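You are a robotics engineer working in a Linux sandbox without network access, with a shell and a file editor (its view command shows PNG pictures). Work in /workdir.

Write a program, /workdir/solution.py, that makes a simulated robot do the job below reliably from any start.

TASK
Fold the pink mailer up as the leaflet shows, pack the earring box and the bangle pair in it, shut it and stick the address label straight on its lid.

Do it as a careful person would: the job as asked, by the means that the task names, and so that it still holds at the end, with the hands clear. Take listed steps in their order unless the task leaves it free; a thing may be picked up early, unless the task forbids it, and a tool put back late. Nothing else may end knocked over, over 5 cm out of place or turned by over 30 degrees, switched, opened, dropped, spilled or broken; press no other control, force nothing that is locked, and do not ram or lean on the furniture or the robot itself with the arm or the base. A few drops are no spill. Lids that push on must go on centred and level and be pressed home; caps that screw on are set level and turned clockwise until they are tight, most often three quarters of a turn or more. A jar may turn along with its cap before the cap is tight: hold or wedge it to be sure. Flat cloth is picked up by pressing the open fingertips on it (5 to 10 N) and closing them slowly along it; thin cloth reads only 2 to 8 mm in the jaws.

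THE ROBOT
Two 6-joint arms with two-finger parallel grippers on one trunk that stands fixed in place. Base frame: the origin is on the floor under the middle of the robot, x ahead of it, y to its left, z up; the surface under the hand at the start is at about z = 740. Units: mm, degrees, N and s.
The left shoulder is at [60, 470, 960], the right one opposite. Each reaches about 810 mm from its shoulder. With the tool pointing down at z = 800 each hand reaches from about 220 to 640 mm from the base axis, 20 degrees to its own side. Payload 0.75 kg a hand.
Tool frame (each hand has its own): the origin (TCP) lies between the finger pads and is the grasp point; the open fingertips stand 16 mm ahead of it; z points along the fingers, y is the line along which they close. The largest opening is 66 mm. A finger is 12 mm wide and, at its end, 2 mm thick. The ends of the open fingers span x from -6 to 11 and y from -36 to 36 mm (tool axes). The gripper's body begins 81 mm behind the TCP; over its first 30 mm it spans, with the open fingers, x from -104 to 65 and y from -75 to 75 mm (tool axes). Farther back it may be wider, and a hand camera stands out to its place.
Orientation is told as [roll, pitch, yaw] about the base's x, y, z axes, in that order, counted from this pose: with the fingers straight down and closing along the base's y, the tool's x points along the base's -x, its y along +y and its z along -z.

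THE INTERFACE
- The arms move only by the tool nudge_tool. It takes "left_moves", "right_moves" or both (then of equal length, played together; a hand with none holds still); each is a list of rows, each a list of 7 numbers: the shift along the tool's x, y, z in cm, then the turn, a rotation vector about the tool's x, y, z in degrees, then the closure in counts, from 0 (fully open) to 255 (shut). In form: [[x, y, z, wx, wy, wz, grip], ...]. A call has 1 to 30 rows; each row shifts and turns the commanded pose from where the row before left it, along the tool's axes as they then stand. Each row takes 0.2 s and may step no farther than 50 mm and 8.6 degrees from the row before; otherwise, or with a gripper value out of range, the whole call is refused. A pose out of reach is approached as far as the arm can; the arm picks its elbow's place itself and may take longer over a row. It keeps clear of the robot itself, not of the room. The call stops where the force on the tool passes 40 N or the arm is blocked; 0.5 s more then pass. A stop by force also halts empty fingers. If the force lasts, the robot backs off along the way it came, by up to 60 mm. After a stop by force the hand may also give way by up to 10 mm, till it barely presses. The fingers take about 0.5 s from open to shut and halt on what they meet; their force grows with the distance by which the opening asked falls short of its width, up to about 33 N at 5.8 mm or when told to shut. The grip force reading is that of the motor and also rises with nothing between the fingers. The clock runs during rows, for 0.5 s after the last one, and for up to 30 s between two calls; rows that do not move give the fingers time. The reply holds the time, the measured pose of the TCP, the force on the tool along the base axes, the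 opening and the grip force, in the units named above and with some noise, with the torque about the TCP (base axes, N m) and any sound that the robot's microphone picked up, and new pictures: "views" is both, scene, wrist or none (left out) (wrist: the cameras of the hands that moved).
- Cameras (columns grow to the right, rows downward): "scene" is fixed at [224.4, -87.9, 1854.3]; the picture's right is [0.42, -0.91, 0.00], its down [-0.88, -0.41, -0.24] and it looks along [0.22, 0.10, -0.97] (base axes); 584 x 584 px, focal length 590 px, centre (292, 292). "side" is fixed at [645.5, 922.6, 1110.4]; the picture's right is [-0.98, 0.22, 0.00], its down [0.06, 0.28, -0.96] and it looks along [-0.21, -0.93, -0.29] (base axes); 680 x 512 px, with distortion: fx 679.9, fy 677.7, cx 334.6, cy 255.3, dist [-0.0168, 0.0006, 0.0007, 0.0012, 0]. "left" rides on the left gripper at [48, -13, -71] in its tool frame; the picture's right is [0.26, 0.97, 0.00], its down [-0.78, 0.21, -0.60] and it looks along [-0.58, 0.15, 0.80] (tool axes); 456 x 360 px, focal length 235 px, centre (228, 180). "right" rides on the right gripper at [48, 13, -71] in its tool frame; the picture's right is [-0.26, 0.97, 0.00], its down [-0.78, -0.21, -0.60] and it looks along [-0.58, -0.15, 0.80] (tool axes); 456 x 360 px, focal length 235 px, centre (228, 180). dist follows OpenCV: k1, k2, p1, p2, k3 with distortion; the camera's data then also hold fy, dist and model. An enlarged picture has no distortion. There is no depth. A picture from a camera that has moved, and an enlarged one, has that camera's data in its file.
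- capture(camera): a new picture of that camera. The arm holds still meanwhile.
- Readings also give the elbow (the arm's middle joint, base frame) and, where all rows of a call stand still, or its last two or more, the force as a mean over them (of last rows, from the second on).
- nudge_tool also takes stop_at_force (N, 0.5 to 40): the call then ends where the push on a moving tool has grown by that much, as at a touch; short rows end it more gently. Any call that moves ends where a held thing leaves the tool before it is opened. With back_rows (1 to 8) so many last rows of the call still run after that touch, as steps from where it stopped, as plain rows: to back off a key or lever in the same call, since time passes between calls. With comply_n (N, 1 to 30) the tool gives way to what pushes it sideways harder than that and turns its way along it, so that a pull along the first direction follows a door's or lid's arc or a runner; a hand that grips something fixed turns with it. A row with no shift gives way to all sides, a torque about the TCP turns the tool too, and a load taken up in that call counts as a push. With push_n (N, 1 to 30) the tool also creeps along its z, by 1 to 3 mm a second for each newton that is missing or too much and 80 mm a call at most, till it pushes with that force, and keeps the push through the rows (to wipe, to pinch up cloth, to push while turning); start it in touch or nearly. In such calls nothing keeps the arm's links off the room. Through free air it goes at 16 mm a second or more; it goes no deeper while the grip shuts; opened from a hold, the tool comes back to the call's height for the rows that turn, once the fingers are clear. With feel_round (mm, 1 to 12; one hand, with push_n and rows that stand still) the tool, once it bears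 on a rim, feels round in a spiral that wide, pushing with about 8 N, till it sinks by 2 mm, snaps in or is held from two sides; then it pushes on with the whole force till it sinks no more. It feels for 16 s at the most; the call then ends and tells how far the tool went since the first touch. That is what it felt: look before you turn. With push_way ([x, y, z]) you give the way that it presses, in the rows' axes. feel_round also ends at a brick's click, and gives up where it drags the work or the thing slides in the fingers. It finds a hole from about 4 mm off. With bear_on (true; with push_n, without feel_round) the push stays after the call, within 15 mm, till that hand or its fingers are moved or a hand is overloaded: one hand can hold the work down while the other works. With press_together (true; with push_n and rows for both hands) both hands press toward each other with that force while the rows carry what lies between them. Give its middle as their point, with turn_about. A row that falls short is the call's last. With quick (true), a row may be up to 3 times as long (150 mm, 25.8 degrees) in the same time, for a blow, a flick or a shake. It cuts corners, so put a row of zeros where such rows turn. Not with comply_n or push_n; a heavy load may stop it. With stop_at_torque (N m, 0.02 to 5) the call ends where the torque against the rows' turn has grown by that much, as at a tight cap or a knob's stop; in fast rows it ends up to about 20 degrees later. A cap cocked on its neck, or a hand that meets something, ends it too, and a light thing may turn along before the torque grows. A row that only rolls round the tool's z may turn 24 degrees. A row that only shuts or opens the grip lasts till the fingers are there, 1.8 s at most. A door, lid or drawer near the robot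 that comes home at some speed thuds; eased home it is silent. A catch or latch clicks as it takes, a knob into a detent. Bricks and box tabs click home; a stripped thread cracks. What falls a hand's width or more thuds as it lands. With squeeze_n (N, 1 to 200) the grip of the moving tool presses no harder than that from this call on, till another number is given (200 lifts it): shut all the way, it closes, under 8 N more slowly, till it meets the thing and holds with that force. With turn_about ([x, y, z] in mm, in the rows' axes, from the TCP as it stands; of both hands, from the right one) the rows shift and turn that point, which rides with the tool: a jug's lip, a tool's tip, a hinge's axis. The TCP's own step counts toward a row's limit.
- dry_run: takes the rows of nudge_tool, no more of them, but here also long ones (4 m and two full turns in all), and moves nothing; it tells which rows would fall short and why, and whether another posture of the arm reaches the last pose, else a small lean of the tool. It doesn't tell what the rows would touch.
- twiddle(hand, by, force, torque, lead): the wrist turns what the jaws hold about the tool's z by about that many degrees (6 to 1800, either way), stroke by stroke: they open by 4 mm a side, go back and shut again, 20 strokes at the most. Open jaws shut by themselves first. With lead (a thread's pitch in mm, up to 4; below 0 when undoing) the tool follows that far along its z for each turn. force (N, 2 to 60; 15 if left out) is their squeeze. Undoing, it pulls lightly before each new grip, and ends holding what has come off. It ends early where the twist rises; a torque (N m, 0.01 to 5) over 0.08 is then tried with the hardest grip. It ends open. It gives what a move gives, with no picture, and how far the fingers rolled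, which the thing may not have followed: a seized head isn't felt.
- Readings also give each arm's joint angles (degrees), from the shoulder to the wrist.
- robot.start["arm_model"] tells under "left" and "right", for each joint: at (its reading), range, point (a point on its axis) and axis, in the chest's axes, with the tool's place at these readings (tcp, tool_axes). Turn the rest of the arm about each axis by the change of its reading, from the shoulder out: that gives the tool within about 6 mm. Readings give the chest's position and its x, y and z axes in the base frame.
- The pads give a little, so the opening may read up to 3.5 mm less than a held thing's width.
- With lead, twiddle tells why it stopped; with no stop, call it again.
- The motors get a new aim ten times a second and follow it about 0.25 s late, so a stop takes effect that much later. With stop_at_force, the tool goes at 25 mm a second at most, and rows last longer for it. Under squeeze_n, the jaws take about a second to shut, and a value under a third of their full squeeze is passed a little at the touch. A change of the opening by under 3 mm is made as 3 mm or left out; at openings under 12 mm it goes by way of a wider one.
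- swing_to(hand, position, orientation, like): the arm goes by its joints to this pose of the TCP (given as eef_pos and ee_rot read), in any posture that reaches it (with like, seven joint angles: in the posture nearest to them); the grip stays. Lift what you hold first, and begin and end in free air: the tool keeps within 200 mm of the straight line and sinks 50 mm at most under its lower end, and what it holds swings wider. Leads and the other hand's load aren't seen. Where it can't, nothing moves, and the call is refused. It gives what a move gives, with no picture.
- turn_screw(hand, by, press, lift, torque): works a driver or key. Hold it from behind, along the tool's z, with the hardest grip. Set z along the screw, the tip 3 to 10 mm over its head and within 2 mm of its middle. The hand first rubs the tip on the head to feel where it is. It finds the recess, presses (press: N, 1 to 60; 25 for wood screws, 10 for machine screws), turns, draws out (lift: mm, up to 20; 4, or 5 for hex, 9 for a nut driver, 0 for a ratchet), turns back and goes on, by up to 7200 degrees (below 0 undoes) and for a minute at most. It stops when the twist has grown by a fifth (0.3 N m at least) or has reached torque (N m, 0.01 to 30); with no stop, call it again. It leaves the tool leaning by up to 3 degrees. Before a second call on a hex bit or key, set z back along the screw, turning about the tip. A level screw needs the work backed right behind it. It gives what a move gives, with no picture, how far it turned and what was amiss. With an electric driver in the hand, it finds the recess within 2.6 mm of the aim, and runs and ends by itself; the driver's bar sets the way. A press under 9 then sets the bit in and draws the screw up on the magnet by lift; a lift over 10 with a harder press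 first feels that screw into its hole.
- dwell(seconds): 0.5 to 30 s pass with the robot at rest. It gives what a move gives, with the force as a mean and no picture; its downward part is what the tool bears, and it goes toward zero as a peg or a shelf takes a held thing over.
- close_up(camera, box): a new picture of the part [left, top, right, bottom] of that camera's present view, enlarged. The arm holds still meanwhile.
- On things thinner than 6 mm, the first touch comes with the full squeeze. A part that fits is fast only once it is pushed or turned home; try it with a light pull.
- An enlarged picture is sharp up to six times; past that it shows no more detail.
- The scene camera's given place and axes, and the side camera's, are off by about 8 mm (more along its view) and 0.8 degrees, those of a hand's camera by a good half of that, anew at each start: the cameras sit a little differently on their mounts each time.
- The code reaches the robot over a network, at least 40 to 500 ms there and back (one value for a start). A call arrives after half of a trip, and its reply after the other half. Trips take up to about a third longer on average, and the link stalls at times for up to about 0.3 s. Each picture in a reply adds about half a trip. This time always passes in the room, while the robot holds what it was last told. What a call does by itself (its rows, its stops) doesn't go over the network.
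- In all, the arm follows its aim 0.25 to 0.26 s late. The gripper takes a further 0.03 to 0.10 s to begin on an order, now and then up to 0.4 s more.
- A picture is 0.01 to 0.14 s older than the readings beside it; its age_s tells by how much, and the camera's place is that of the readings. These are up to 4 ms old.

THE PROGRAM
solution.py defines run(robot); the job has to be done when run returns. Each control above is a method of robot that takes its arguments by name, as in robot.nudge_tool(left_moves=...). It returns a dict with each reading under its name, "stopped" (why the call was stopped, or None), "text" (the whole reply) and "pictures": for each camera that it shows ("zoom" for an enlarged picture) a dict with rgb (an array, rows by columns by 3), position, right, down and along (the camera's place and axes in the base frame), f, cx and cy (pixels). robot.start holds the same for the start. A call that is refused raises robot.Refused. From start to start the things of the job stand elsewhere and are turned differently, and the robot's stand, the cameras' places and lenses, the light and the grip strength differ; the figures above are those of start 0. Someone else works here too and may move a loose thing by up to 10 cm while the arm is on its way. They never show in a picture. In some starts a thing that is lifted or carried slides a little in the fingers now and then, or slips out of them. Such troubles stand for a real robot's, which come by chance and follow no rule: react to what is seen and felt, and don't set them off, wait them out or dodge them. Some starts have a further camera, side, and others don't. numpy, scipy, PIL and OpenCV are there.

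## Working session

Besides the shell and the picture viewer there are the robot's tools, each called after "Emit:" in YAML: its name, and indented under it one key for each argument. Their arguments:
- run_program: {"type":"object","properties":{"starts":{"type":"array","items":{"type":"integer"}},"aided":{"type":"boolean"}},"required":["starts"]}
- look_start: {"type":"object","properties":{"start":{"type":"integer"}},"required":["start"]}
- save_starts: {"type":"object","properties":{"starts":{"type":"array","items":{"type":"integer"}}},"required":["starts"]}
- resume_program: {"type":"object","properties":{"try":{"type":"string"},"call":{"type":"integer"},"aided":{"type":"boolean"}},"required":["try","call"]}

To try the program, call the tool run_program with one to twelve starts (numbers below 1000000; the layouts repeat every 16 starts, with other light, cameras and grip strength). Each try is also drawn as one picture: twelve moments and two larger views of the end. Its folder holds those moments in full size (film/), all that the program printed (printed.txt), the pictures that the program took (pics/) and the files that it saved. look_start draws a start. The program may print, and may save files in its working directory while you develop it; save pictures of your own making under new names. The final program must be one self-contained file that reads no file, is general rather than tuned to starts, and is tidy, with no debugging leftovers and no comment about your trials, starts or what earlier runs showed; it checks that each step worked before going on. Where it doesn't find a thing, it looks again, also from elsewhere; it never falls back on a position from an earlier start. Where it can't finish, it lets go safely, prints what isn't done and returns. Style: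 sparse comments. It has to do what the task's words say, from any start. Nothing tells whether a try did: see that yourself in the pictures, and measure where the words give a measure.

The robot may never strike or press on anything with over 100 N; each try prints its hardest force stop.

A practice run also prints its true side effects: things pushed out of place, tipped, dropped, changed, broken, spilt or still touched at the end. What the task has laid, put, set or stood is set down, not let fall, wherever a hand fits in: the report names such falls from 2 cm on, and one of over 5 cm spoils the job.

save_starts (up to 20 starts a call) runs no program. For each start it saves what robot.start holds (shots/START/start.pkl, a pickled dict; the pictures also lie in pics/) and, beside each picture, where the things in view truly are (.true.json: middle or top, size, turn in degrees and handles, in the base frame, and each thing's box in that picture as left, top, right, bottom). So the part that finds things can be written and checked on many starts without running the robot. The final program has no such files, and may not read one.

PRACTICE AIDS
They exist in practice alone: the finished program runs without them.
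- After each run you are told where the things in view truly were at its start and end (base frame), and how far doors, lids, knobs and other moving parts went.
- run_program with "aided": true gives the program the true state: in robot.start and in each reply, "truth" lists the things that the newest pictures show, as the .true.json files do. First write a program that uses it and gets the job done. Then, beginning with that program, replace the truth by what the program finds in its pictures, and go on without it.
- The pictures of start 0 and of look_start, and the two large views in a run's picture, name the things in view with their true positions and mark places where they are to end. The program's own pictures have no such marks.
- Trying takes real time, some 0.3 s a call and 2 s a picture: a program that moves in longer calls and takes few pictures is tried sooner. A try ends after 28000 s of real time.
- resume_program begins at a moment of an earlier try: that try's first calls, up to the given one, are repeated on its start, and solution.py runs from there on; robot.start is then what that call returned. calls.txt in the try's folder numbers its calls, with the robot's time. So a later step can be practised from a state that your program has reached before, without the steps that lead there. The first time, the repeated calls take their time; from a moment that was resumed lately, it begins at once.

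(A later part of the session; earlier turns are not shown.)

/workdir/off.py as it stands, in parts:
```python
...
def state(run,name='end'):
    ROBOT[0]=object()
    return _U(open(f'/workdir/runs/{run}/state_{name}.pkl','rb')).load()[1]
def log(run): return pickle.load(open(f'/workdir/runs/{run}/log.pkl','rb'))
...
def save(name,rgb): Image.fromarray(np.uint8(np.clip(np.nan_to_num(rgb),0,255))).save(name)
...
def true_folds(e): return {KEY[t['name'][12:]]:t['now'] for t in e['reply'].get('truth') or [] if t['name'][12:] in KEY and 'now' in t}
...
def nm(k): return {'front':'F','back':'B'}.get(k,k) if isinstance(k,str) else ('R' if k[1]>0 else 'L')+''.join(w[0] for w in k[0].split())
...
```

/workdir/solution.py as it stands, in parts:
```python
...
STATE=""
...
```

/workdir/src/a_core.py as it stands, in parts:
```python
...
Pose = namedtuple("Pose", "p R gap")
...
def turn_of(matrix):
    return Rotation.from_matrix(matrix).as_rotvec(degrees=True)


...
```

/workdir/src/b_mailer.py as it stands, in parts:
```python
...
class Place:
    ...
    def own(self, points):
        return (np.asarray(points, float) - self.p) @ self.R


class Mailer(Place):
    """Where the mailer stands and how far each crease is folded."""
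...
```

```bash
cd /workdir; cat > nt.sh <<'EOF'
#!/bin/bash
# nt.sh RUN [from-call [to-call]]
awk -v a=${2:-0} -v b=${3:-99999} '{ if ($1 ~ /^[0-9]+$/) n=$1; if (n>=a && n<=b) print }' runs/$1/notes.txt | grep -v -E '^ *(File|~|\^)|^[0-9]+ sight' | sed -E 's/\["(right|left) joints allow[^"]*"\]//; s/np.float64//; s/array//g; s/ (Lbe|Lfe|Rbe|Rfe|Lo|Ro|F)=(89|90|91)//g; s/ (Li|Ri)=(9[6-9]|100)//g; s/ (Lt|Rt)=8[0-4]//g' | cut -c1-${W:-200}
EOF
chmod +x nt.sh; ./nt.sh 047_start0
```

```text
0 == 0 find the things 
48 survey [([0.1, -0.4, 0.5, 0.9, -1.1, -1.1]), ([-0.7, -0.3, 0. , 0.8, 1.9, 3.1])] [('earring box', ([542.5, 388.4, 751. ]), 5), ('bangle pair', ([542. , 284.5, 751. ]), 0), ('address label', ([374.4
50 look 354 74 -108.7 s=0.39 T: | [-2.3 -0.3 1. ] 1 0
50 == 1 fold the back wall up None
51 look 353 73 -108.9 s=0.46 B=2 T: | [-3.4 0.4 1. ] 1 0
60 look 316 -5 -97.9 s=0.52 T: | [-2.8 0.5 2. ] 1 0
67 look 308 -13 -93.6 s=0.51 T: | [-3.1 1.6 2. ] 1 0
74 look 307 -14 -92.9 s=0.50 T: | [-3.1 1. 2. ] 1 0
103 look 306 -11 -93.3 s=0.43 B=86 T: B=86 Rbe=-10 Rfe=1 Rw=-1 | [0.2 2.6 2. ] 0 0
105 == 2 fold the front wall up 227.8
107 look 307 -12 -93.2 s=0.38 F=4 T: Lbe=-13 Rbe=-10 Rw=-1 | [-0.1 1.2 2. ] 0 0
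116 look 359 -18 -90.3 s=0.27 T: Lbe=-13 Rw=-1 | [-1.2 2. 1. ] 0 0
144 look 368 -19 -91.0 s=0.28 F=85 T: B=85 F=88 Rbe=-10 Rfe=-19 Rw=-1 | [-0.4 -3. 2. ] 0 0
146 == 3 lock the left side wall 332.6
148 look 366 -23 -90.6 s=0.22 T: Lbe=-13 Rw=-1 | [-1.7 -2. 2. ] -0 0
155 look 362 -19 -90.1 s=0.52 B=83 Lbe=-14 Lfe=-3 T: B=83 Lfe=-12 Rbe=-10 Rfe=-19 Rw=-1 | [-0.8 0.8 2. ] 0 0
159 ear over L [-84.1 85.1 27.3] miss [-33.6 44.3 9.8] w 0.0 F [-16 2 8] | R [45.9 -43.4 44.2] miss [-0. 10.7 12. ] w 3.9 F [8 -2 18] 
167 ear over L [-47. -37.8 13.2] miss [-1. 3.6 -0.1] w 0.0 F [-1 1 2] | R [40.5 -53.1 44.2] miss [-5.4 1. 12. ] w 2.1 F [4 -2 15] 
171 look 357 -20 -88.2 s=0.63 B=85 Lbe=9 Lfe=92 T: B=86 F=92 Rbe=-10 Rfe=-18 Rw=-1 | [0.2 1. 2. ] 0 0
175 ear over L [-48.8 38.6 16.8] miss [1.6 -1.9 -0.7] w 0.0 F [-2 -2 0] 
179 look 357 -20 -88.4 s=0.55 B=73 Lbe=94 Lfe=76 T: B=74 F=92 Lbe=94 Lfe=72 Rbe=-10 Rfe=-18 Rw=-1 | [-1. 0.6 2. ] 0 0
194 side pinched L [-163.1 -22.8 38.8] miss [3. -0.8 0.2] w 1.8 F [4 1 1] | R [36.8 -49.7 44. ] miss [-6.4 1. 11.8] w 2.1 F [2 -2 15] 
200 ironed L [-73.2 -24.3 41.7] miss [2.4 2.1 1.9] w 34.5 F [-2 -1 2] | R [35.5 -49.8 43.7] miss [-7.8 0.9 11.6] w 2.1 F [-1 0 13] 
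202 low L [-69.2 -18.3 11.5] miss [0.3 0.7 0.5] w 32.1 F [-1 -1 1] 
203 squeezed L [-80.2 -20.7 9.3] miss [-0.2 -1.7 -3.7] w 8.1 F [5 1 -1] 
205 eased L [-78.6 -19.8 11.4] miss [-0.1 -0.8 -1.6] w 13.8 F [0 -1 -2] 
206 squeezed L [-80.1 -19.4 11.1] miss [-0.1 -0.4 -1.9] w 8.1 F [4 2 1] 
208 eased L [-79. -18.2 13.2] miss [-0.5 0.8 0.2] w 14.4 F [-1 0 -1] 
209 squeezed L [-80. -17.8 13.2] miss [-0. 1.2 0.2] w 8.1 F [4 2 0] 
211 eased L [-78.9 -17.7 13.7] miss [-0.4 1.3 0.7] w 13.8 F [0 -2 -1] 
212 squeezed L [-80.1 -18.2 13.7] miss [-0.1 0.8 0.7] w 8.1 F [4 2 0] 
214 eased L [-77.6 -17.3 16.1] miss [0.9 1.7 3.1] w 13.8 F [-2 -1 -1] 
215 squeezed L [-79.8 -16.3 16.1] miss [0.2 2.7 3.1] w 8.1 F [3 2 0] 
217 eased L [-77.6 -16.7 17.2] miss [0.9 2.3 4.2] w 13.8 F [-2 -1 0] | R [36.1 -49.5 43.3] miss [-7.2 1.2 11.1] w 2.1 F [0 0 13] 
218 squeezed L [-79.4 -16.5 17.1] miss [0.6 2.5 4.1] w 8.1 F [2 1 1] 
220 eased L [-76.9 -17. 18.2] miss [1.6 2. 5.2] w 14.4 F [-3 -2 0] 
222 TROUBLE Traceback (most recent call last):
 return step(*arguments)
 raise Trouble("the side wall's tab does not click home")
<run_path>.Trouble: the side wall's tab does not click home

230 look 360 -24 -90.3 s=0.14 T: Lw=1 Lt=35 Rbe=-10 Rfe=-18 Rw=-1 | [-5.7 -1.2 1. ] 1 0
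230 TROUBLE Traceback (most recent call last):
 return step(*arguments)
 self.look()
 raise Trouble("the mailer is not to be seen")
<run_path>.Trouble: the mailer is not to be seen

236 look 360 -24 -90.4 s=0.13 T: Lw=1 Lt=35 Rbe=-10 Rfe=-18 Rw=-1 | [-5.8 -1.5 1. ] 1 0
236 TROUBLE Traceback (most recent call last):
 return step(*arguments)
 self.look()
 raise Trouble("the mailer is not to be seen")
<run_path>.Trouble: the mailer is not to be seen

240 Traceback (most recent call last):
 experiment(job)
 note('==',k,name,LOG[-1]['reply'].get('t') if LOG else ''); job.mark(f's{k}'); job.attempt(*step)
 return step(*arguments)
 self.look()
 raise Trouble("the mailer is not to be seen")
<run_path>.Trouble: the mailer is not to be seen
```

```bash
cd /workdir && ./nt.sh 047_start3
```

```text
0 == 0 find the things 
45 survey [([1.1, -0.1, 0.3, -2.5, 1.1, 1. ]), ([1. , 0.2, 0.1, -2.1, 1. , 0.6])] [('earring box', ([574.6, 381.6, 751. ]), 41), ('bangle pair', ([491.7, 321.1, 751. ]), 0), ('address label', ([438.7,
46 look 355 33 -92.1 s=0.92 T: | [-1. 7.4 1. ] 0 0
46 == 1 fold the back wall up None
47 look 355 33 -92.1 s=0.95 B=-0 T: | [-1. 7.4 1. ] 0 0
56 look 324 -10 -91.7 s=0.95 T: | [-0.5 7.1 1. ] -0 0
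63 look 315 -15 -91.1 s=0.95 T: | [-0.2 7.1 2. ] 0 0
70 look 310 -17 -90.1 s=0.95 T: | [-0.4 7.4 2. ] 0 0
97 look 309 -18 -90.4 s=0.68 B=87 T: B=87 Rbe=-12 Rfe=1 Rw=7 | [-0.4 7.7 2. ] 0 0
99 == 2 fold the front wall up 195.1
100 look 309 -20 -90.5 s=0.70 F=1 T: Lbe=-13 Rbe=-12 Rw=7 | [0.2 7.4 1. ] -0 0
108 look 354 -21 -90.2 s=0.54 T: Lbe=-13 Rw=7 | [-0.3 7.7 2. ] 0 0
133 look 356 -24 -90.7 s=0.47 F=88 T: B=83 F=88 Rbe=-12 Rfe=-18 Rw=7 | [0.2 7.2 2. ] -0 0
135 == 3 lock the left side wall 286.2
136 look 355 -25 -90.9 s=0.49 T: Lbe=-13 Rw=7 | [-0.2 7.1 2. ] -0 0
144 look 355 -24 -90.5 s=0.74 B=83 Lbe=-13 Lfe=-13 T: B=83 Lfe=-14 Rbe=-12 Rfe=-18 Rw=7 | [-0.5 7.4 2. ] -1 0
148 ear over L [-81.8 83.7 27.6] miss [-31.2 42.9 10.1] w 0.0 F [-16 0 9] | R [41. -47.8 45.6] miss [-1.8 9.4 13. ] w 3.8 F [7 -1 19] 
156 ear over L [-46.5 -39.1 13.8] miss [-0.4 2.4 0.5] w 0.0 F [-3 -1 2] | R [37.8 -55. 45.2] miss [-5. 2.2 12.7] w 2.3 F [3 -2 16] 
160 look 351 -28 -90.5 s=0.55 B=87 Lbe=21 Lfe=96 T: B=87 Lbe=20 Lfe=94 Rbe=-12 Rfe=-18 Rw=6 | [0.3 7.5 2. ] 0 0
164 ear over L [-48.8 38.4 17.3] miss [1.7 -1.4 -0.2] w 0.0 F [-2 -3 1] | R [33.9 -51.1 45.6] miss [-5.7 2.1 13. ] w 2.3 F [3 0 15] 
169 look 352 -27 -89.8 s=0.45 B=75 Lbe=94 Lfe=93 T: B=74 Lbe=94 Lfe=93 Rbe=-12 Rfe=-18 Rw=6 | [-0.3 5.7 2. ] -0 0
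187 side pinched L [-164.8 -21.5 39.6] miss [1.2 0.5 1.1] w 0.0 F [2 2 -2] 
188 TROUBLE Traceback (most recent call last):
 return step(*arguments)
 raise Trouble("the side flap was missed")
<run_path>.Trouble: the side flap was missed

197 look 352 -28 -91.0 s=0.54 T: Lfe=93 Li=2 Lw=1 Lt=6 Rbe=-12 Rw=7 | [-0.7 7.2 1. ] 0 0
203 look 353 -27 -90.3 s=0.67 B=87 Lbe=94 Lfe=94 T: B=85 Lbe=94 Lfe=93 lid=1 Rbe=-12 Rfe=-18 Rw=7 | [-0.7 6.7 2. ] 0 0
214 side pinched L [-157.8 -23.9 42.2] miss [8.2 -1.9 3.6] w 2.1 F [8 2 0] | R [35.7 -53.7 45.7] miss [-7.1 5.4 12.9] w 2.3 F [-3 1 12] 
220 ironed L [-69.8 -24.8 46.6] miss [5.7 1.8 6.9] w 36.8 F [-1 -1 6] | R [36.6 -53.9 45.1] miss [-6.2 5.3 12.4] w 2.3 F [-2 0 13] 
222 low L [-67.7 -18.9 12.4] miss [1.8 0.1 1.4] w 31.9 F [-2 -3 2] 
223 squeezed L [-78.3 -17.9 14.7] miss [1.7 1.1 1.7] w 8.2 F [6 2 -2] 
225 eased L [-78.1 -17.3 17.2] miss [0.4 1.7 4.2] w 13.7 F [-2 -2 -1] 
226 squeezed L [-78.7 -16.8 17. ] miss [1.3 2.2 4. ] w 8.8 F [4 2 1] 
228 eased L [-76.7 -15.9 19.9] miss [1.8 3.1 6.9] w 13.7 F [-3 -2 0] 
229 squeezed L [-78.1 -15.2 20. ] miss [1.9 3.8 7. ] w 8.4 F [3 2 4] | R [37.5 -53.7 45. ] miss [-5.3 5.4 12.2] w 2.3 F [-2 0 14] 
230  SOUND ['heard: click']
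231 eased L [-77.3 -15.1 20.4] miss [1.2 3.9 7.4] w 13.7 F [-2 -2 2] 
235 == 4 lock the right side wall 531.8
236 look 352 -29 -90.7 s=0.49 T: Lw=1 lid=1 Rbe=-12 Rfe=-18 Rw=7 | [-0.7 7.7 1. ] -0 0
249 look 353 49 -90.5 s=0.71 B=89 Rbe=-12 Rfe=-18 T: B=88 Lw=1 Rfe=-18 | [-0.8 7.5 2. ] -1 0
255 ear over L [-37.2 -51.6 45.5] miss [5.1 5.7 11.6] w 2.3 F [-1 0 14] | R [48. 35.6 17.9] miss [-2.7 -4.1 0.4] w 0.0 F [2 -2 1] 
263 ear over R [47.3 -36.2 14.9] miss [1.3 5.9 1.5] w 0.0 F [3 0 1] 
267 look 353 50 -90.5 s=0.72 B=92 Rbe=97 Rfe=97 T: B=91 Lw=1 Rbe=96 Rfe=96 | [-0.5 7.1 2. ] 1 0
279 side pinched L [-46.7 -45.6 43.4] miss [-4.7 12.1 9.6] w 2.5 F [-7 -2 18] | R [164.6 -19.6 42.6] miss [-1.5 2.4 4.1] w 0.0 F [-2 1 -1] 
280 TROUBLE Traceback (most recent call last):
 return step(*arguments)
 raise Trouble("the side flap was missed")
<run_path>.Trouble: the side flap was missed

289 look 359 62 -88.1 s=0.48 T: Lw=1 Ri=6 Rw=7 Rt=5 | [-0.5 6.7 1. ] 0 0
300 look 360 51 -87.3 s=0.63 B=92 Rbe=96 Rfe=96 T: B=90 Lw=1 Rbe=96 Rfe=95 | [-0.1 7.2 2. ] 0 1
311 side pinched L [-35.5 -52.1 45.6] miss [6.6 4.9 12.1] w 2.3 F [1 1 13] | R [157.5 -22. 40.8] miss [-8.5 -0. 2.2] w 2.1 F [-7 2 1] 
317 ironed L [-39. -48.5 44.7] miss [3.1 8.5 11.2] w 2.7 F [-3 0 16] | R [70.5 -22.1 47.1] miss [-4.8 4.9 8.3] w 35.7 F [1 0 6] 
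319 low L [-38.5 -48.1 45. ] miss [3.5 8.9 11.4] w 2.5 F [-4 -1 16] | R [64.5 -16.5 16.8] miss [-5. 2.5 5.8] w 31.3 F [1 0 3] 
320 squeezed R [74.9 -16.2 18.5] miss [-5.1 2.8 5.5] w 8.4 F [-5 2 1] 
322 eased L [-37.7 -48.7 44.9] miss [4.3 8.3 11.3] w 2.5 F [-2 -1 14] | R [76.2 -16.8 19.6] miss [-2.3 2.2 6.6] w 13.9 F [4 -2 1] 
323 squeezed R [75.5 -17. 19.6] miss [-4.5 2. 6.6] w 8.4 F [-3 0 1] 
325 eased R [75.3 -17.2 20.2] miss [-3.2 1.8 7.2] w 13.9 F [3 -1 0] 
326  SOUND ['heard: click']
326 squeezed R [76.3 -17. 20.2] miss [-3.7 2. 7.2] w 8.4 F [-4 1 1] ['heard: click']
327 eased L [-37.8 -49. 44.5] miss [4.3 8. 10.9] w 2.3 F [-1 1 16] | R [77.6 -17.8 14.1] miss [-0.9 1.2 1.1] w 14.1 F [1 -3 1] 
331 == 5 pack the earring box 755.3
332 look 364 55 -85.1 s=0.48 lid=-0 T: Lw=1 | [0.4 7.4 1. ] 0 0
337 seen earring box (([3.8, -0.2, -2.3]), 0, 749) [585.0, 383.0, 760.0]
343 gripped L [-309. 244.3 12.8] miss [-0.8 0.7 -0.8] w 48.5 F [-1 -2 1] | R [427.4 -108.1 173.2] miss [2.5 -2.4 -1.4] w 26.0 F [-1 1 -1] 
350 down L [22.9 8.9 23.9] miss [5.9 0.9 17.5] w 48.3 F [-11 -5 28] 
350 TROUBLE Traceback (most recent call last):
 return step(*arguments)
 self.put(shape)
 raise Trouble(f"the {shape.name} does not go down into the mailer")
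<run_path>.Trouble: the earring box does not go down into the mailer

362 look 240 -73 -95.1 s=0.02 lid=10 T: B=90 lid=39 Rw=88 tuck=1 | [-11.2 49.7 2. ] 5 0
362 TROUBLE Traceback (most recent call last):
 return step(*arguments)
 self.look({"lid": (-20, 40)})
 raise Trouble("the mailer is not to be seen")
<run_path>.Trouble: the mailer is not to be seen

369 look 219 -61 -103.8 s=0.04 lid=21 T: B=90 lid=39 Rw=88 tuck=1 | [-12.3 70.4 2. ] 14 0
369 TROUBLE Traceback (most recent call last):
 return step(*arguments)
 self.look({"lid": (-20, 40)})
 raise Trouble("the mailer is not to be seen")
<run_path>.Trouble: the mailer is not to be seen

373 Traceback (most recent call last):
 experiment(job)
 note('==',k,name,LOG[-1]['reply'].get('t') if LOG else ''); job.mark(f's{k}'); job.attempt(*step)
 return step(*arguments)
 self.look({"lid": (-20, 40)})
 raise Trouble("the mailer is not to be seen")
<run_path>.Trouble: the mailer is not to be seen
```

View /workdir/runs/047_start3/film.png

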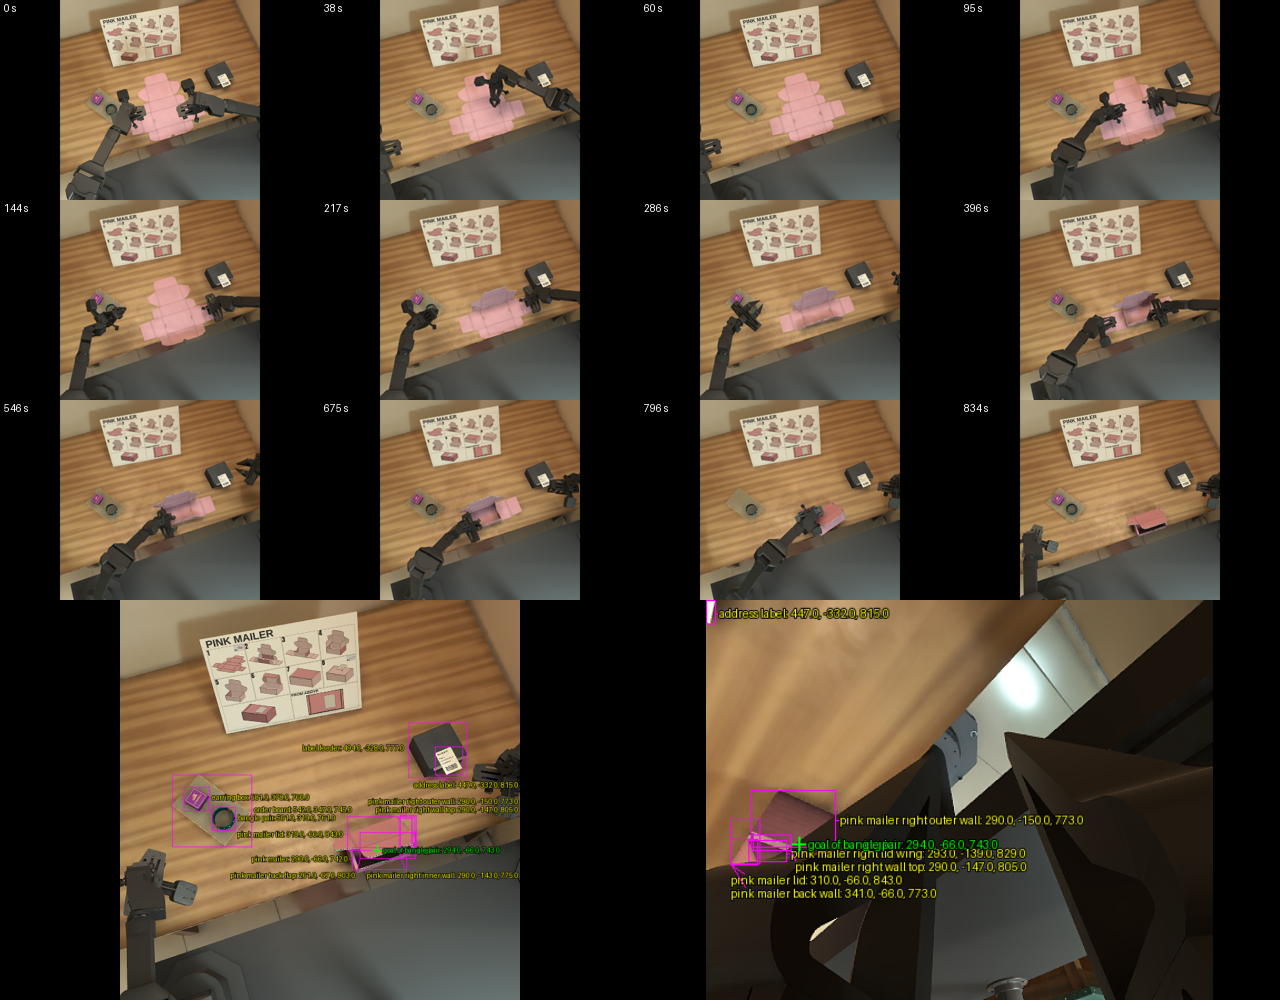

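View /workdir/runs/047_start0/film.png

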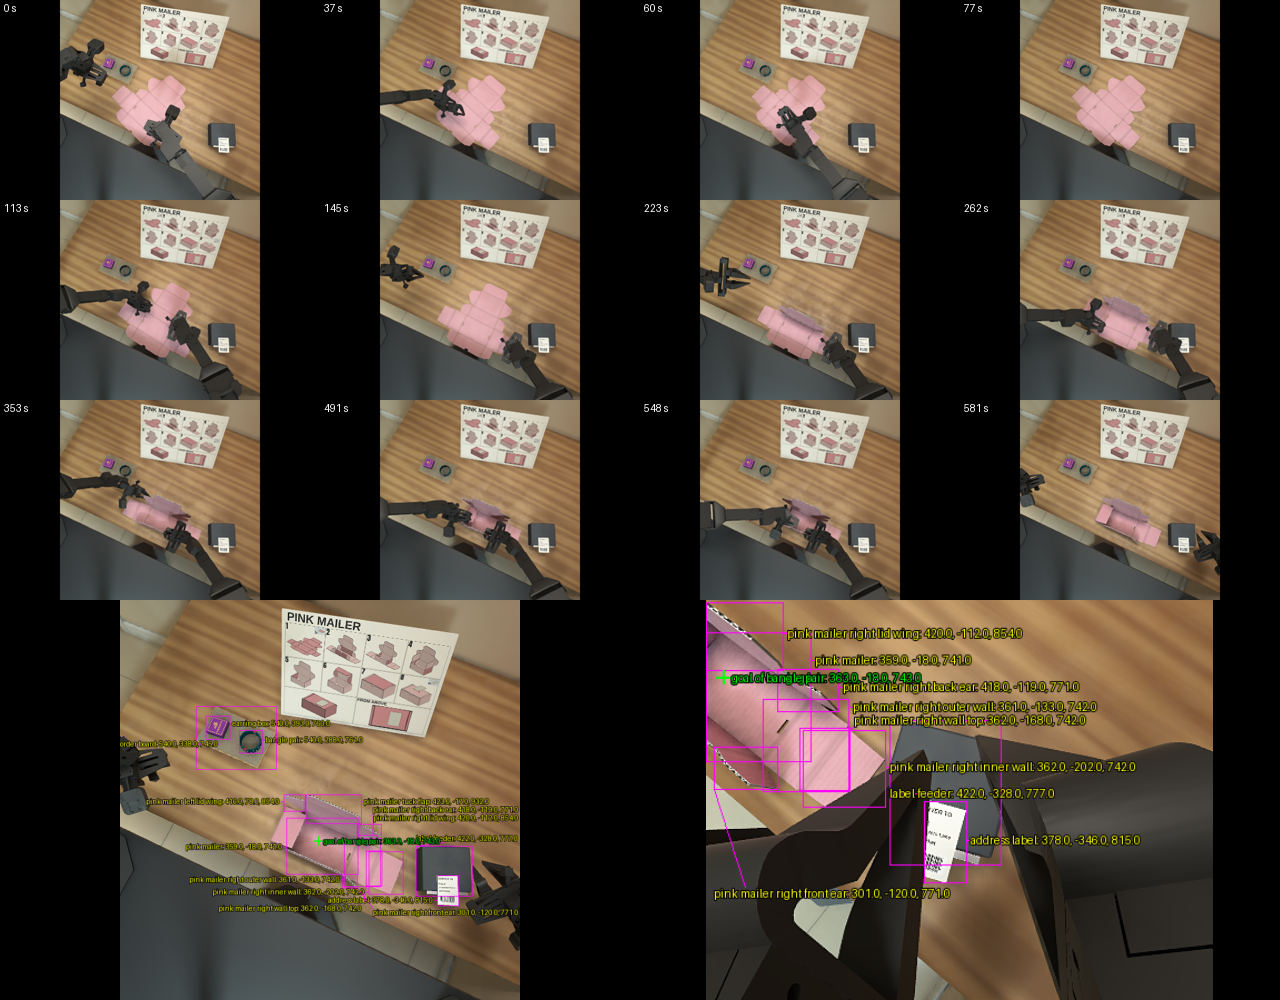

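```bash
cd /workdir && cat > lg.py <<'EOF'
"""lg.py RUN STATE from to : the calls in the mailer's axes"""
from off import *
run,st,a,b=sys.argv[1],sys.argv[2],int(sys.argv[3]),int(sys.argv[4])
m=state(run,st).mailer
if len(sys.argv)>5: m=Mailer(*map(float,sys.argv[5:8]))
for e in log(run):
    if a<=e['n']<=b and 'args' in e:
        out=[]
        for arm in ('left','right'):
            if arm+'_moves' in e['args'] or e['args'].get('hand')==arm:
                h,g=Pose(*e['here'][arm]),Pose(*e['goal'][arm])
                out.append(f"{arm[0]} n={len(e['args'].get(arm+'_moves',[]))} {m.own(h.p)} miss {(h.p-g.p)@m.R} rot {turn_of(h.R@g.R.T)@m.R} w {h.gap} F {np.round(np.array(e['reply'][arm+'_contact_force'])@m.R).astype(int)}")
        tf=true_folds(e) if e['cams'] else {}
        print(e['n'],e['name'][:5],' | '.join(out).replace('[ ','[').replace('  ',' ').replace('  ',' '),' '.join(f'{nm(k)}={v:.0f}' for k,v in tf.items() if abs(v)>1))
EOF
python3 lg.py 047_start3 liftedl 176 215 352 -27 -90; echo;  python3 lg.py 047_start3 earsr 268 280
```

```text
176 swing l n=0 [-347.9 48.3 196.6] miss [-59.7 42.5 -22.5] rot [3.5 12.2 19.3] w 0.0 F [0 -2 0] 
177 nudge l n=7 [-185.5 -22.6 60. ] miss [-0.7 -0.5 1.5] rot [0. 0. 0.1] w 65.9 F [-1 -2 1] 
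178 nudge l n=4 [-185.3 -23.5 13.8] miss [-0.6 -1.3 -0.8] rot [-0.3 0.1 -0.1] w 65.9 F [0 0 0] 
179 nudge l n=2 [-183.7 -22.5 14.8] miss [1. -0.3 0.3] rot [0.1 -0.3 0.1] w 65.9 F [2 3 -2] 
180 nudge l n=2 [-186.3 -21.8 14.2] miss [-1.6 0.3 -0.4] rot [-0.2 0.4 0.1] w 65.9 F [-1 -2 1] 
181 nudge l n=2 [-184.5 -21.8 14.3] miss [0.3 0.4 -0.3] rot [0.1 -0. -0.1] w 65.9 F [1 2 -1] 
182 nudge l n=30 [-159.3 -23.4 50.2] miss [-3.7 2.7 -1.4] rot [0.2 0.2 0.3] w 65.9 F [-2 0 -1] 
183 nudge l n=6 [-146.2 -23.3 60.4] miss [-2.8 3.7 -0.9] rot [0.4 0.1 0.3] w 65.9 F [-4 -1 1] 
184 nudge l n=7 [-190.9 -21.7 55.5] miss [0.8 0.5 0.5] rot [0.2 0. -0. ] w 65.9 F [2 2 -2] 
185 nudge l n=6 [-197.4 -22.4 11.2] miss [-0.8 -0.2 -0.2] rot [0.4 0.2 -0.4] w 30.4 F [-3 -1 2] 
186 nudge l n=11 [-152.3 -22.2 41.8] miss [0.6 -0.1 -1.4] rot [0.3 0. -0.2] w 30.0 F [-2 -1 -2] 
187 nudge l n=5 [-164.4 -21.6 39.6] miss [1.2 0.5 1.1] rot [0.1 0.1 -0.2] w 0.0 F [2 2 -2] 
188 nudge l n=8 [-189.7 -21.4 83.3] miss [1. 0.8 -0.3] rot [0.4 0.1 0.3] w 30.0 F [2 1 -2] 
189 nudge l n=5 [-188.3 -22.2 83.1] miss [1.4 -0.8 -0.2] rot [0.2 0.1 0.1] w 48.1 F [0 1 -1] 
190 nudge l n=13 [-204.6 -22. 179.6] miss [0.4 -0.1 -1. ] rot [0.2 -0.2 -0.1] w 48.1 F [0 0 -1] 
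191 nudge l n=5 [-349. -3. 186.] miss [0.8 1.8 0.5] rot [0.1 0.1 -0. ] w 48.1 F [1 2 -1] 
192 swing l n=0 [-349.8 -4.9 183.9] miss [-0. -0.1 -1.5] rot [-0. 0.2 0. ] w 48.1 F [0 1 1] 
193 nudge r n=7 [31.8 -52.8 48. ] miss [-1.7 0.3 3. ] rot [-0.2 0.6 -0.5] w 20.4 F [-2 2 -1] 
194 nudge r n=13 [58.8 -55. 136.2] miss [0.9 -1.9 -1.6] rot [-0.3 -0.3 0.3] w 20.4 F [0 0 -2] 
195 nudge r n=10 [324.3 78.7 226.7] miss [0.8 -0.7 -2.1] rot [-0.3 0. -0. ] w 20.4 F [-1 2 0] 
196 swing r n=0 [324.7 77.4 224.9] miss [1.2 -1.9 -3.9] rot [-0.5 -0.2 0.1] w 20.4 F [0 0 1] 
197 close  Li=2 Rw=7 Lw=1 Lt=6 Rbe=-12 Lfe=93
198 nudge r n=11 [35.1 -54.3 116.5] miss [0.4 -2. 0.5] rot [-0.1 0.1 0.1] w 44.3 F [2 -2 1] 
199 nudge r n=6 [35.2 -52.9 45.4] miss [0.6 -0.6 -0.6] rot [0. -0.2 -0.1] w 44.3 F [0 0 1] 
200 nudge r n=2 [35.1 -52.6 45.7] miss [0.5 -0.3 -0.3] rot [-0.3 0.1 0.1] w 44.3 F [2 -2 1] 
201 nudge r n=5 [34.7 -51.8 45.7] miss [0.1 0.5 -0.3] rot [-0.1 0.3 0.2] w 2.3 F [1 -1 1] 
202 nudge r n=4 [34.6 -52. 45.6] miss [-7.5 6.1 12.8] rot [0.9 1.9 -0.1] w 2.3 F [-4 1 11] 
203 close  F=89 Rfe=-18 B=85 Rbe=-12 Lfe=93 Rw=7 lid=1 Lbe=94
204 nudge l n=7 [-187.1 -20.1 59.2] miss [-1.4 -0.6 0.6] rot [-0. 0.2 -0.5] w 65.9 F [-2 -2 0] 
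205 nudge l n=4 [-185.9 -21. 13.5] miss [-0.3 -1.4 -1. ] rot [-0. -0. -0.] w 65.9 F [0 1 0] 
206 nudge l n=2 [-185.7 -18.3 13.9] miss [-0.1 1.2 -0.6] rot [0.1 0.1 -0.3] w 65.9 F [0 -1 1] 
207 nudge l n=2 [-185.5 -20.4 15.2] miss [0.1 -0.8 0.7] rot [-0.1 -0.1 -0. ] w 65.9 F [2 2 -2] 
208 nudge l n=2 [-185.4 -19.4 14.3] miss [0.3 0.2 -0.3] rot [0.4 0.2 -0.5] w 65.9 F [-1 -2 1] 
209 nudge l n=30 [-158.7 -22.5 50.9] miss [-2.2 1.3 -0.7] rot [0.3 0.2 0.1] w 65.9 F [-1 0 -1] 
210 nudge l n=6 [-148.2 -22.9 60.5] miss [-3.9 2. -0.7] rot [0.1 0.4 0.2] w 65.9 F [-5 -2 0] 
211 nudge l n=7 [-193.1 -18.8 54.7] miss [-0.4 0.7 -0.3] rot [-0. -0.1 -0.2] w 65.9 F [1 2 -2] 
212 nudge l n=6 [-198.3 -20.8 12. ] miss [-0.8 -1.3 0.5] rot [0. 0.2 -0.5] w 30.2 F [-2 -2 1] 
213 nudge l n=11 [-156.2 -18.6 43.5] miss [-2.3 1.1 0.3] rot [0.2 0.3 -0.2] w 30.4 F [-2 -1 -1] 
214 nudge l n=5 [-158.3 -21.6 42.2] miss [8.2 -2. 3.6] rot [0.3 -0.8 -0.3] w 2.1 F [8 2 0] 
215 nudge l n=19 [-126.3 -21.5 94.8] miss [0. -1.6 -4.6] rot [-0.4 0.5 -0.4] w 1.9 F [5 3 -5] 

268 swing r n=0 [347.2 17.1 193.7] miss [92.7 -28.7 -97.2] rot [-21.3 -27. -14.1] w 0.0 F [0 -3 -1] 
269 nudge r n=7 [187.1 -41.2 57.8] miss [2.9 -1.8 -0.7] rot [-0.1 0. -0.2] w 65.9 F [2 -1 0] 
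270 nudge r n=4 [184.9 -40.2 15.1] miss [0.8 -0.8 0.5] rot [0.1 0.2 0. ] w 65.9 F [0 0 2] 
271 nudge r n=2 [185. -39.8 14.4] miss [0.8 -0.4 -0.1] rot [0. -0.3 -0. ] w 65.9 F [1 -2 0] 
272 nudge r n=2 [183.2 -40.7 14. ] miss [-1. -1.3 -0.6] rot [-0.3 0.1 0.2] w 65.9 F [2 -1 0] 
273 nudge r n=2 [184.1 -39. 15.1] miss [-0.1 0.5 0.5] rot [0. -0.1 -0.1] w 65.9 F [-2 2 -2] 
274 nudge r n=30 [159.8 -36.9 52.2] miss [6.8 5.4 -1.5] rot [0.2 -0.3 -0.8] w 65.9 F [4 0 -1] 
275 nudge r n=5 [149.2 -38.4 58.4] miss [6.6 4.1 -2.8] rot [-0.2 -0.4 -0.8] w 65.9 F [4 -2 1] 
276 nudge r n=7 [189.2 -40. 55.4] miss [-2. -0.2 0.4] rot [0.1 0.1 -0.2] w 65.9 F [-2 3 -1] 
277 nudge r n=6 [197.8 -41.8 10. ] miss [1.8 -1.7 -1.5] rot [-0.4 -0.4 -0.2] w 30.4 F [3 -2 2] 
278 nudge r n=11 [183.8 -23.1 35. ] miss [31.3 14.5 -8.2] rot [-1.1 -2.3 -2.7] w 32.8 F [22 -4 9] 
279 nudge r n=5 [163.8 -35.9 42.6] miss [-1.3 2.5 4.1] rot [0.3 0.2 -0.5] w 0.0 F [-2 1 -1] 
280 nudge r n=8 [189.4 -39.8 83.9] miss [-0.7 0. 0.3] rot [0.1 0. -0.2] w 30.0 F [-2 2 -2] 
```

```bash
cd /workdir && python3 lg.py 047_start0 earsl 156 222; ls runs/047_start0/pics | wc -l; ls runs/047_start0/film
```

```text
156 nudge l n=13 [-149. 97.8 63.4] miss [-0.8 2. 0.6] rot [0.7 0.3 0.3] w 0.0 F [-2 -2 1] 
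157 nudge l n=4 [-101.8 98.2 32.4] miss [0.9 0.6 0.4] rot [0.3 0.2 0.2] w 0.0 F [-2 -1 2] 
158 nudge l n=28 [-83.1 92.2 27.9] miss [-32.7 45.1 10.4] rot [-0.5 -1.4 7.6] w 0.0 F [-19 2 9] 
159 dwell  
160 nudge l n=7 [-100.9 48. 34.3] miss [-9.8 17.9 6.5] rot [0.4 -0.6 2.9] w 0.0 F [-1 6 0] 
161 nudge l n=5 [-133.2 12.9 58. ] miss [-0.7 -0.3 -1.8] rot [0.4 0.2 0. ] w 0.0 F [1 1 -2] 
162 nudge l n=12 [-296.9 144.5 398. ] miss [-2.5 -1.1 1.3] rot [-0.1 0.1 0.2] w 0.0 F [1 0 -1] 
163 swing l n=0 [-333.5 84. 225.8] miss [-39.2 -61.6 -170.9] rot [-47. 21.1 3. ] w 0.0 F [0 -1 0] 
164 nudge l n=9 [-132.3 -78.6 80.4] miss [-1.2 -1.2 -1.5] rot [-0.1 0.2 0.1] w 0.0 F [-1 0 1] 
165 nudge l n=4 [-108.3 -78.1 31.9] miss [-0.5 0. -0.1] rot [0. 0. 0.2] w 0.0 F [-1 -1 1] 
166 nudge l n=27 [-50. -31.4 13.2] miss [-1.7 3.9 -0.1] rot [0.1 -0. 0.8] w 0.0 F [-2 0 1] 
167 dwell  
168 nudge l n=5 [-92.3 -12. 16.6] miss [-0.8 -0.3 -0.6] rot [0. -0.1 -0. ] w 0.0 F [1 2 -1] 
169 nudge l n=5 [-128.5 -7.3 55.8] miss [0.7 0.6 -1.2] rot [-0. -0.2 -0.2] w 0.0 F [2 2 -2] 
170 nudge l n=9 [-259.7 75.4 290.1] miss [1.9 -0.6 0.4] rot [0.1 -0.1 -0.1] w 0.0 F [1 3 0] 
171 close  F=92 Rfe=-18 B=86 Rbe=-10 Lfe=90 Rw=-1
172 nudge l n=8 [-151.2 84.2 63.6] miss [-0.8 -0.4 0.9] rot [-0.1 -0.1 0. ] w 0.0 F [-1 -1 2] 
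173 nudge l n=4 [-103.3 86.1 31.6] miss [1.5 -1.8 -0.4] rot [-0.2 -0.2 -0.1] w 0.0 F [-1 -2 2] 
174 nudge l n=28 [-49.2 36.8 16.5] miss [1.5 -3.1 -0.9] rot [0.1 -0.2 -0.5] w 0.0 F [-2 -2 2] 
175 dwell  
176 nudge l n=7 [-91.6 21.9 27.3] miss [-0.6 0.8 -0.5] rot [0.2 0.2 -0.2] w 0.0 F [2 1 -2] 
177 nudge l n=5 [-131.6 1.7 57.7] miss [0.2 -1. -2.1] rot [-0. 0. 0.] w 0.0 F [2 1 -2] 
178 nudge l n=12 [-304. 153.2 404.4] miss [-0.4 1. -0.2] rot [-0. -0.3 0. ] w 0.0 F [1 1 -2] 
179 close  F=92 Rfe=-18 B=74 Rbe=-10 Lfe=72 Rw=-1 Lbe=94
180 nudge l n=12 [-295.7 45.5 232.2] miss [0.8 2.3 3.9] rot [0.6 -0.5 0. ] w 0.0 F [-1 2 -1] 
181 nudge l n=5 [-172.9 -2.1 150.2] miss [2.1 -2.1 0.2] rot [-0.1 0.1 -0.2] w 0.0 F [-2 -2 -1] 
182 nudge l n=12 [-108.5 114.3 125.4] miss [1.5 -0.7 0.4] rot [0.3 -0.1 -0.2] w 0.0 F [-2 -2 0] 
183 nudge l n=9 [-109.9 48.4 124. ] miss [0.1 0.4 -1. ] rot [0.1 -0.4 0.4] w 0.0 F [2 4 -1] 
184 nudge l n=9 [-174. 99.8 123.4] miss [1. -0.2 -1.6] rot [0.1 -0.5 0.3] w 0.0 F [1 3 0] 
185 nudge l n=6 [-292.9 19.9 222. ] miss [1.7 2.1 1.2] rot [0.1 -0.2 -0.4] w 0.0 F [0 1 0] 
186 swing l n=0 [-355.9 60. 198.8] miss [-61.3 42.2 -21.9] rot [3.2 12. 20.2] w 0.0 F [0 -2 0] 
187 nudge l n=8 [-185.2 -21.5 58. ] miss [-0.1 0.5 -0.6] rot [-0.1 0. 0.1] w 66.0 F [-2 -1 0] 
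188 nudge l n=4 [-185.5 -22.1 13.9] miss [-0.4 -0.1 -0.7] rot [-0.2 0.1 0.1] w 66.0 F [1 0 0] 
189 nudge l n=30 [-167.1 -20.3 49.7] miss [-10.9 5.5 -2. ] rot [-0.7 0.8 0.9] w 66.0 F [-10 -2 4] 
190 nudge l n=6 [-148.7 -20.5 64.4] miss [-4.7 6.2 3.1] rot [0.2 0.2 0.6] w 66.0 F [-7 -3 8] 
191 nudge l n=7 [-191.6 -22.2 53.5] miss [0.5 -0.2 -1.5] rot [-0.2 -0.2 0.4] w 66.0 F [1 2 -1] 
192 nudge l n=6 [-197.2 -23.7 10.3] miss [-0.2 -1.7 -1.2] rot [-0.5 0.2 0. ] w 30.6 F [-1 -1 2] 
193 nudge l n=11 [-155.1 -21.7 41.6] miss [-1.8 0.3 -1.7] rot [-0.2 -0. 0.1] w 30.6 F [-2 0 -1] 
194 nudge l n=5 [-163.1 -22.8 38.8] miss [3. -0.8 0.2] rot [0.1 -0.3 -0.2] w 1.8 F [4 1 1] 
195 nudge l n=19 [-125.7 -24. 94.9] miss [0.1 -2. -4.5] rot [-0.4 0.5 -0.2] w 1.8 F [5 3 -5] 
196 nudge l n=8 [-150.8 -20.6 143. ] miss [0.1 1.4 -1.3] rot [-0.1 -0. 0.1] w 30.0 F [2 3 0] 
197 nudge l n=2 [-204.5 -19.1 133. ] miss [1.7 2.9 -1.5] rot [0.1 -0.1 0.3] w 0.0 F [2 1 -1] 
198 nudge l n=6 [-201.1 -23.3 59. ] miss [1.1 -1.3 -0.5] rot [-0.3 0.2 0.2] w 0.0 F [1 0 1] 
199 nudge l n=21 [-77.4 -22.9 83. ] miss [-2.5 1.5 -1.1] rot [-0.2 0. 0.2] w 0.0 F [-4 -2 1] 
200 nudge l n=13 [-73.2 -24.3 41.7] miss [2.4 2.1 1.9] rot [0.2 -0.4 0.1] w 34.5 F [-2 -1 2] 
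201 nudge l n=16 [-67.7 -22.6 33. ] miss [-0.8 -0.6 -0.5] rot [-0.1 0.4 -0.1] w 36.9 F [-4 0 3] 
202 nudge l n=9 [-69.2 -18.3 11.5] miss [0.3 0.7 0.5] rot [0.2 0.2 -0.3] w 32.1 F [-1 -1 1] 
203 nudge l n=7 [-80.2 -20.7 9.3] miss [-0.2 -1.7 -3.7] rot [-0.2 0.3 -0.4] w 8.1 F [5 1 -1] 
204 nudge l n=10 [-80.4 -20.8 8.9] miss [9.1 4.2 14.9] rot [1.1 -1.8 -0.4] w 8.1 F [1 -1 18] 
205 nudge l n=10 [-78.6 -19.8 11.4] miss [-0.1 -0.8 -1.6] rot [-0.1 0. -0.5] w 13.8 F [0 -1 -2] 
206 nudge l n=5 [-80.1 -19.4 11.1] miss [-0.1 -0.4 -1.9] rot [-0.2 0.2 -0.3] w 8.1 F [4 2 1] 
207 nudge l n=12 [-80.1 -19.4 11.1] miss [12.6 7.6 22.3] rot [1.6 -2.7 -0.3] w 8.1 F [1 -1 22] 
208 nudge l n=11 [-79. -18.2 13.2] miss [-0.5 0.8 0.2] rot [-0. 0. -0.1] w 14.4 F [-1 0 -1] 
209 nudge l n=5 [-80. -17.8 13.2] miss [-0. 1.2 0.2] rot [0. -0. -0.5] w 8.1 F [4 2 0] 
210 nudge l n=13 [-80.1 -17.8 12.9] miss [14.3 10.3 26.7] rot [2. -3.2 -0.5] w 8.1 F [-1 0 28] 
211 nudge l n=12 [-78.9 -17.7 13.7] miss [-0.4 1.3 0.7] rot [0.2 -0.2 -0.2] w 13.8 F [0 -2 -1] 
212 nudge l n=5 [-80.1 -18.2 13.7] miss [-0.1 0.8 0.7] rot [-0. -0.1 -0.4] w 8.1 F [4 2 0] 
213 nudge l n=13 [-80.1 -17.7 13.5] miss [14.3 10.4 27.3] rot [2.1 -3.1 -0.5] w 8.1 F [0 0 29] 
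214 nudge l n=12 [-77.6 -17.3 16.1] miss [0.9 1.7 3.1] rot [0.2 -0.3 -0.2] w 13.8 F [-2 -1 -1] 
215 nudge l n=5 [-79.8 -16.3 16.1] miss [0.2 2.7 3.1] rot [0.3 -0.3 -0.4] w 8.1 F [3 2 0] 
216 nudge l n=14 [-79.7 -16.5 15.5] miss [16.3 12.6 31.8] rot [2.5 -3.6 -0.5] w 8.1 F [0 1 34] 
217 nudge l n=13 [-77.6 -16.7 17.2] miss [0.9 2.3 4.2] rot [0.4 -0.4 0.1] w 13.8 F [-2 -1 0] 
218 nudge l n=5 [-79.4 -16.5 17.1] miss [0.6 2.5 4.1] rot [0.2 0. -0.2] w 8.1 F [2 1 1] 
219 nudge l n=14 [-79.2 -16.4 16.7] miss [16.8 12.7 33. ] rot [2.5 -3.6 -0.2] w 8.4 F [-2 -1 32] 
220 nudge l n=13 [-76.9 -17. 18.2] miss [1.6 2. 5.2] rot [0.5 -0.5 -0.3] w 14.4 F [-3 -2 0] 
221 nudge l n=8 [-81.5 -19.8 93.5] miss [-1.5 -0.8 -1.5] rot [-0. 0.4 -0.3] w 25.5 F [0 0 -2] 
222 nudge l n=12 [-426.3 -37.1 174.4] miss [0.3 -1.1 0.5] rot [0.1 0.2 -0.1] w 25.5 F [1 1 0] 
88
00_0s.png
01_37s.png
02_60s.png
03_77s.png
04_113s.png
05_145s.png
06_223s.png
07_262s.png
08_353s.png
09_491s.png
10_548s.png
11_581s.png
```

```bash
cd /workdir && python3 - <<'EOF'
from PIL import Image
import glob
for f in sorted(glob.glob('runs/047_start0/film/*.png'))[8:11]: print(f, Image.open(f).size)
ims=[Image.open(f).convert('RGB') for f in sorted(glob.glob('runs/047_start0/film/*.png'))[8:12]]
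W=Image.new('RGB',(1400,1400))
for i,im in enumerate(ims):
    s=im.size[0]/584
    W.paste(im.crop([int(v*s) for v in (150,230,400,480)]).resize((700,700),Image.LANCZOS),(700*(i%2),700*(i//2)))
W.save('a.png')
EOF
cat runs/047_start0/states.txt; grep -E "^ *(15[5-9]|19[6-9]|20[0-3])\b" runs/047_start0/calls.txt | cut -c1-100
```

```text
runs/047_start0/film/08_353s.png (640, 400)
runs/047_start0/film/09_491s.png (640, 400)
runs/047_start0/film/10_548s.png (640, 400)
s0 0
s1 50
s2 105
s3 146
earsl 184
liftedl 196
end 240
155 345.7 s close_up
156 351.0 s nudge_tool
157 352.7 s nudge_tool
158 359.2 s nudge_tool
159 364.1 s dwell
196 478.8 s nudge_tool
197 480.1 s nudge_tool
198 482.2 s nudge_tool
199 487.3 s nudge_tool
200 491.4 s nudge_tool
201 495.4 s nudge_tool
202 498.8 s nudge_tool
203 501.3 s nudge_tool
```

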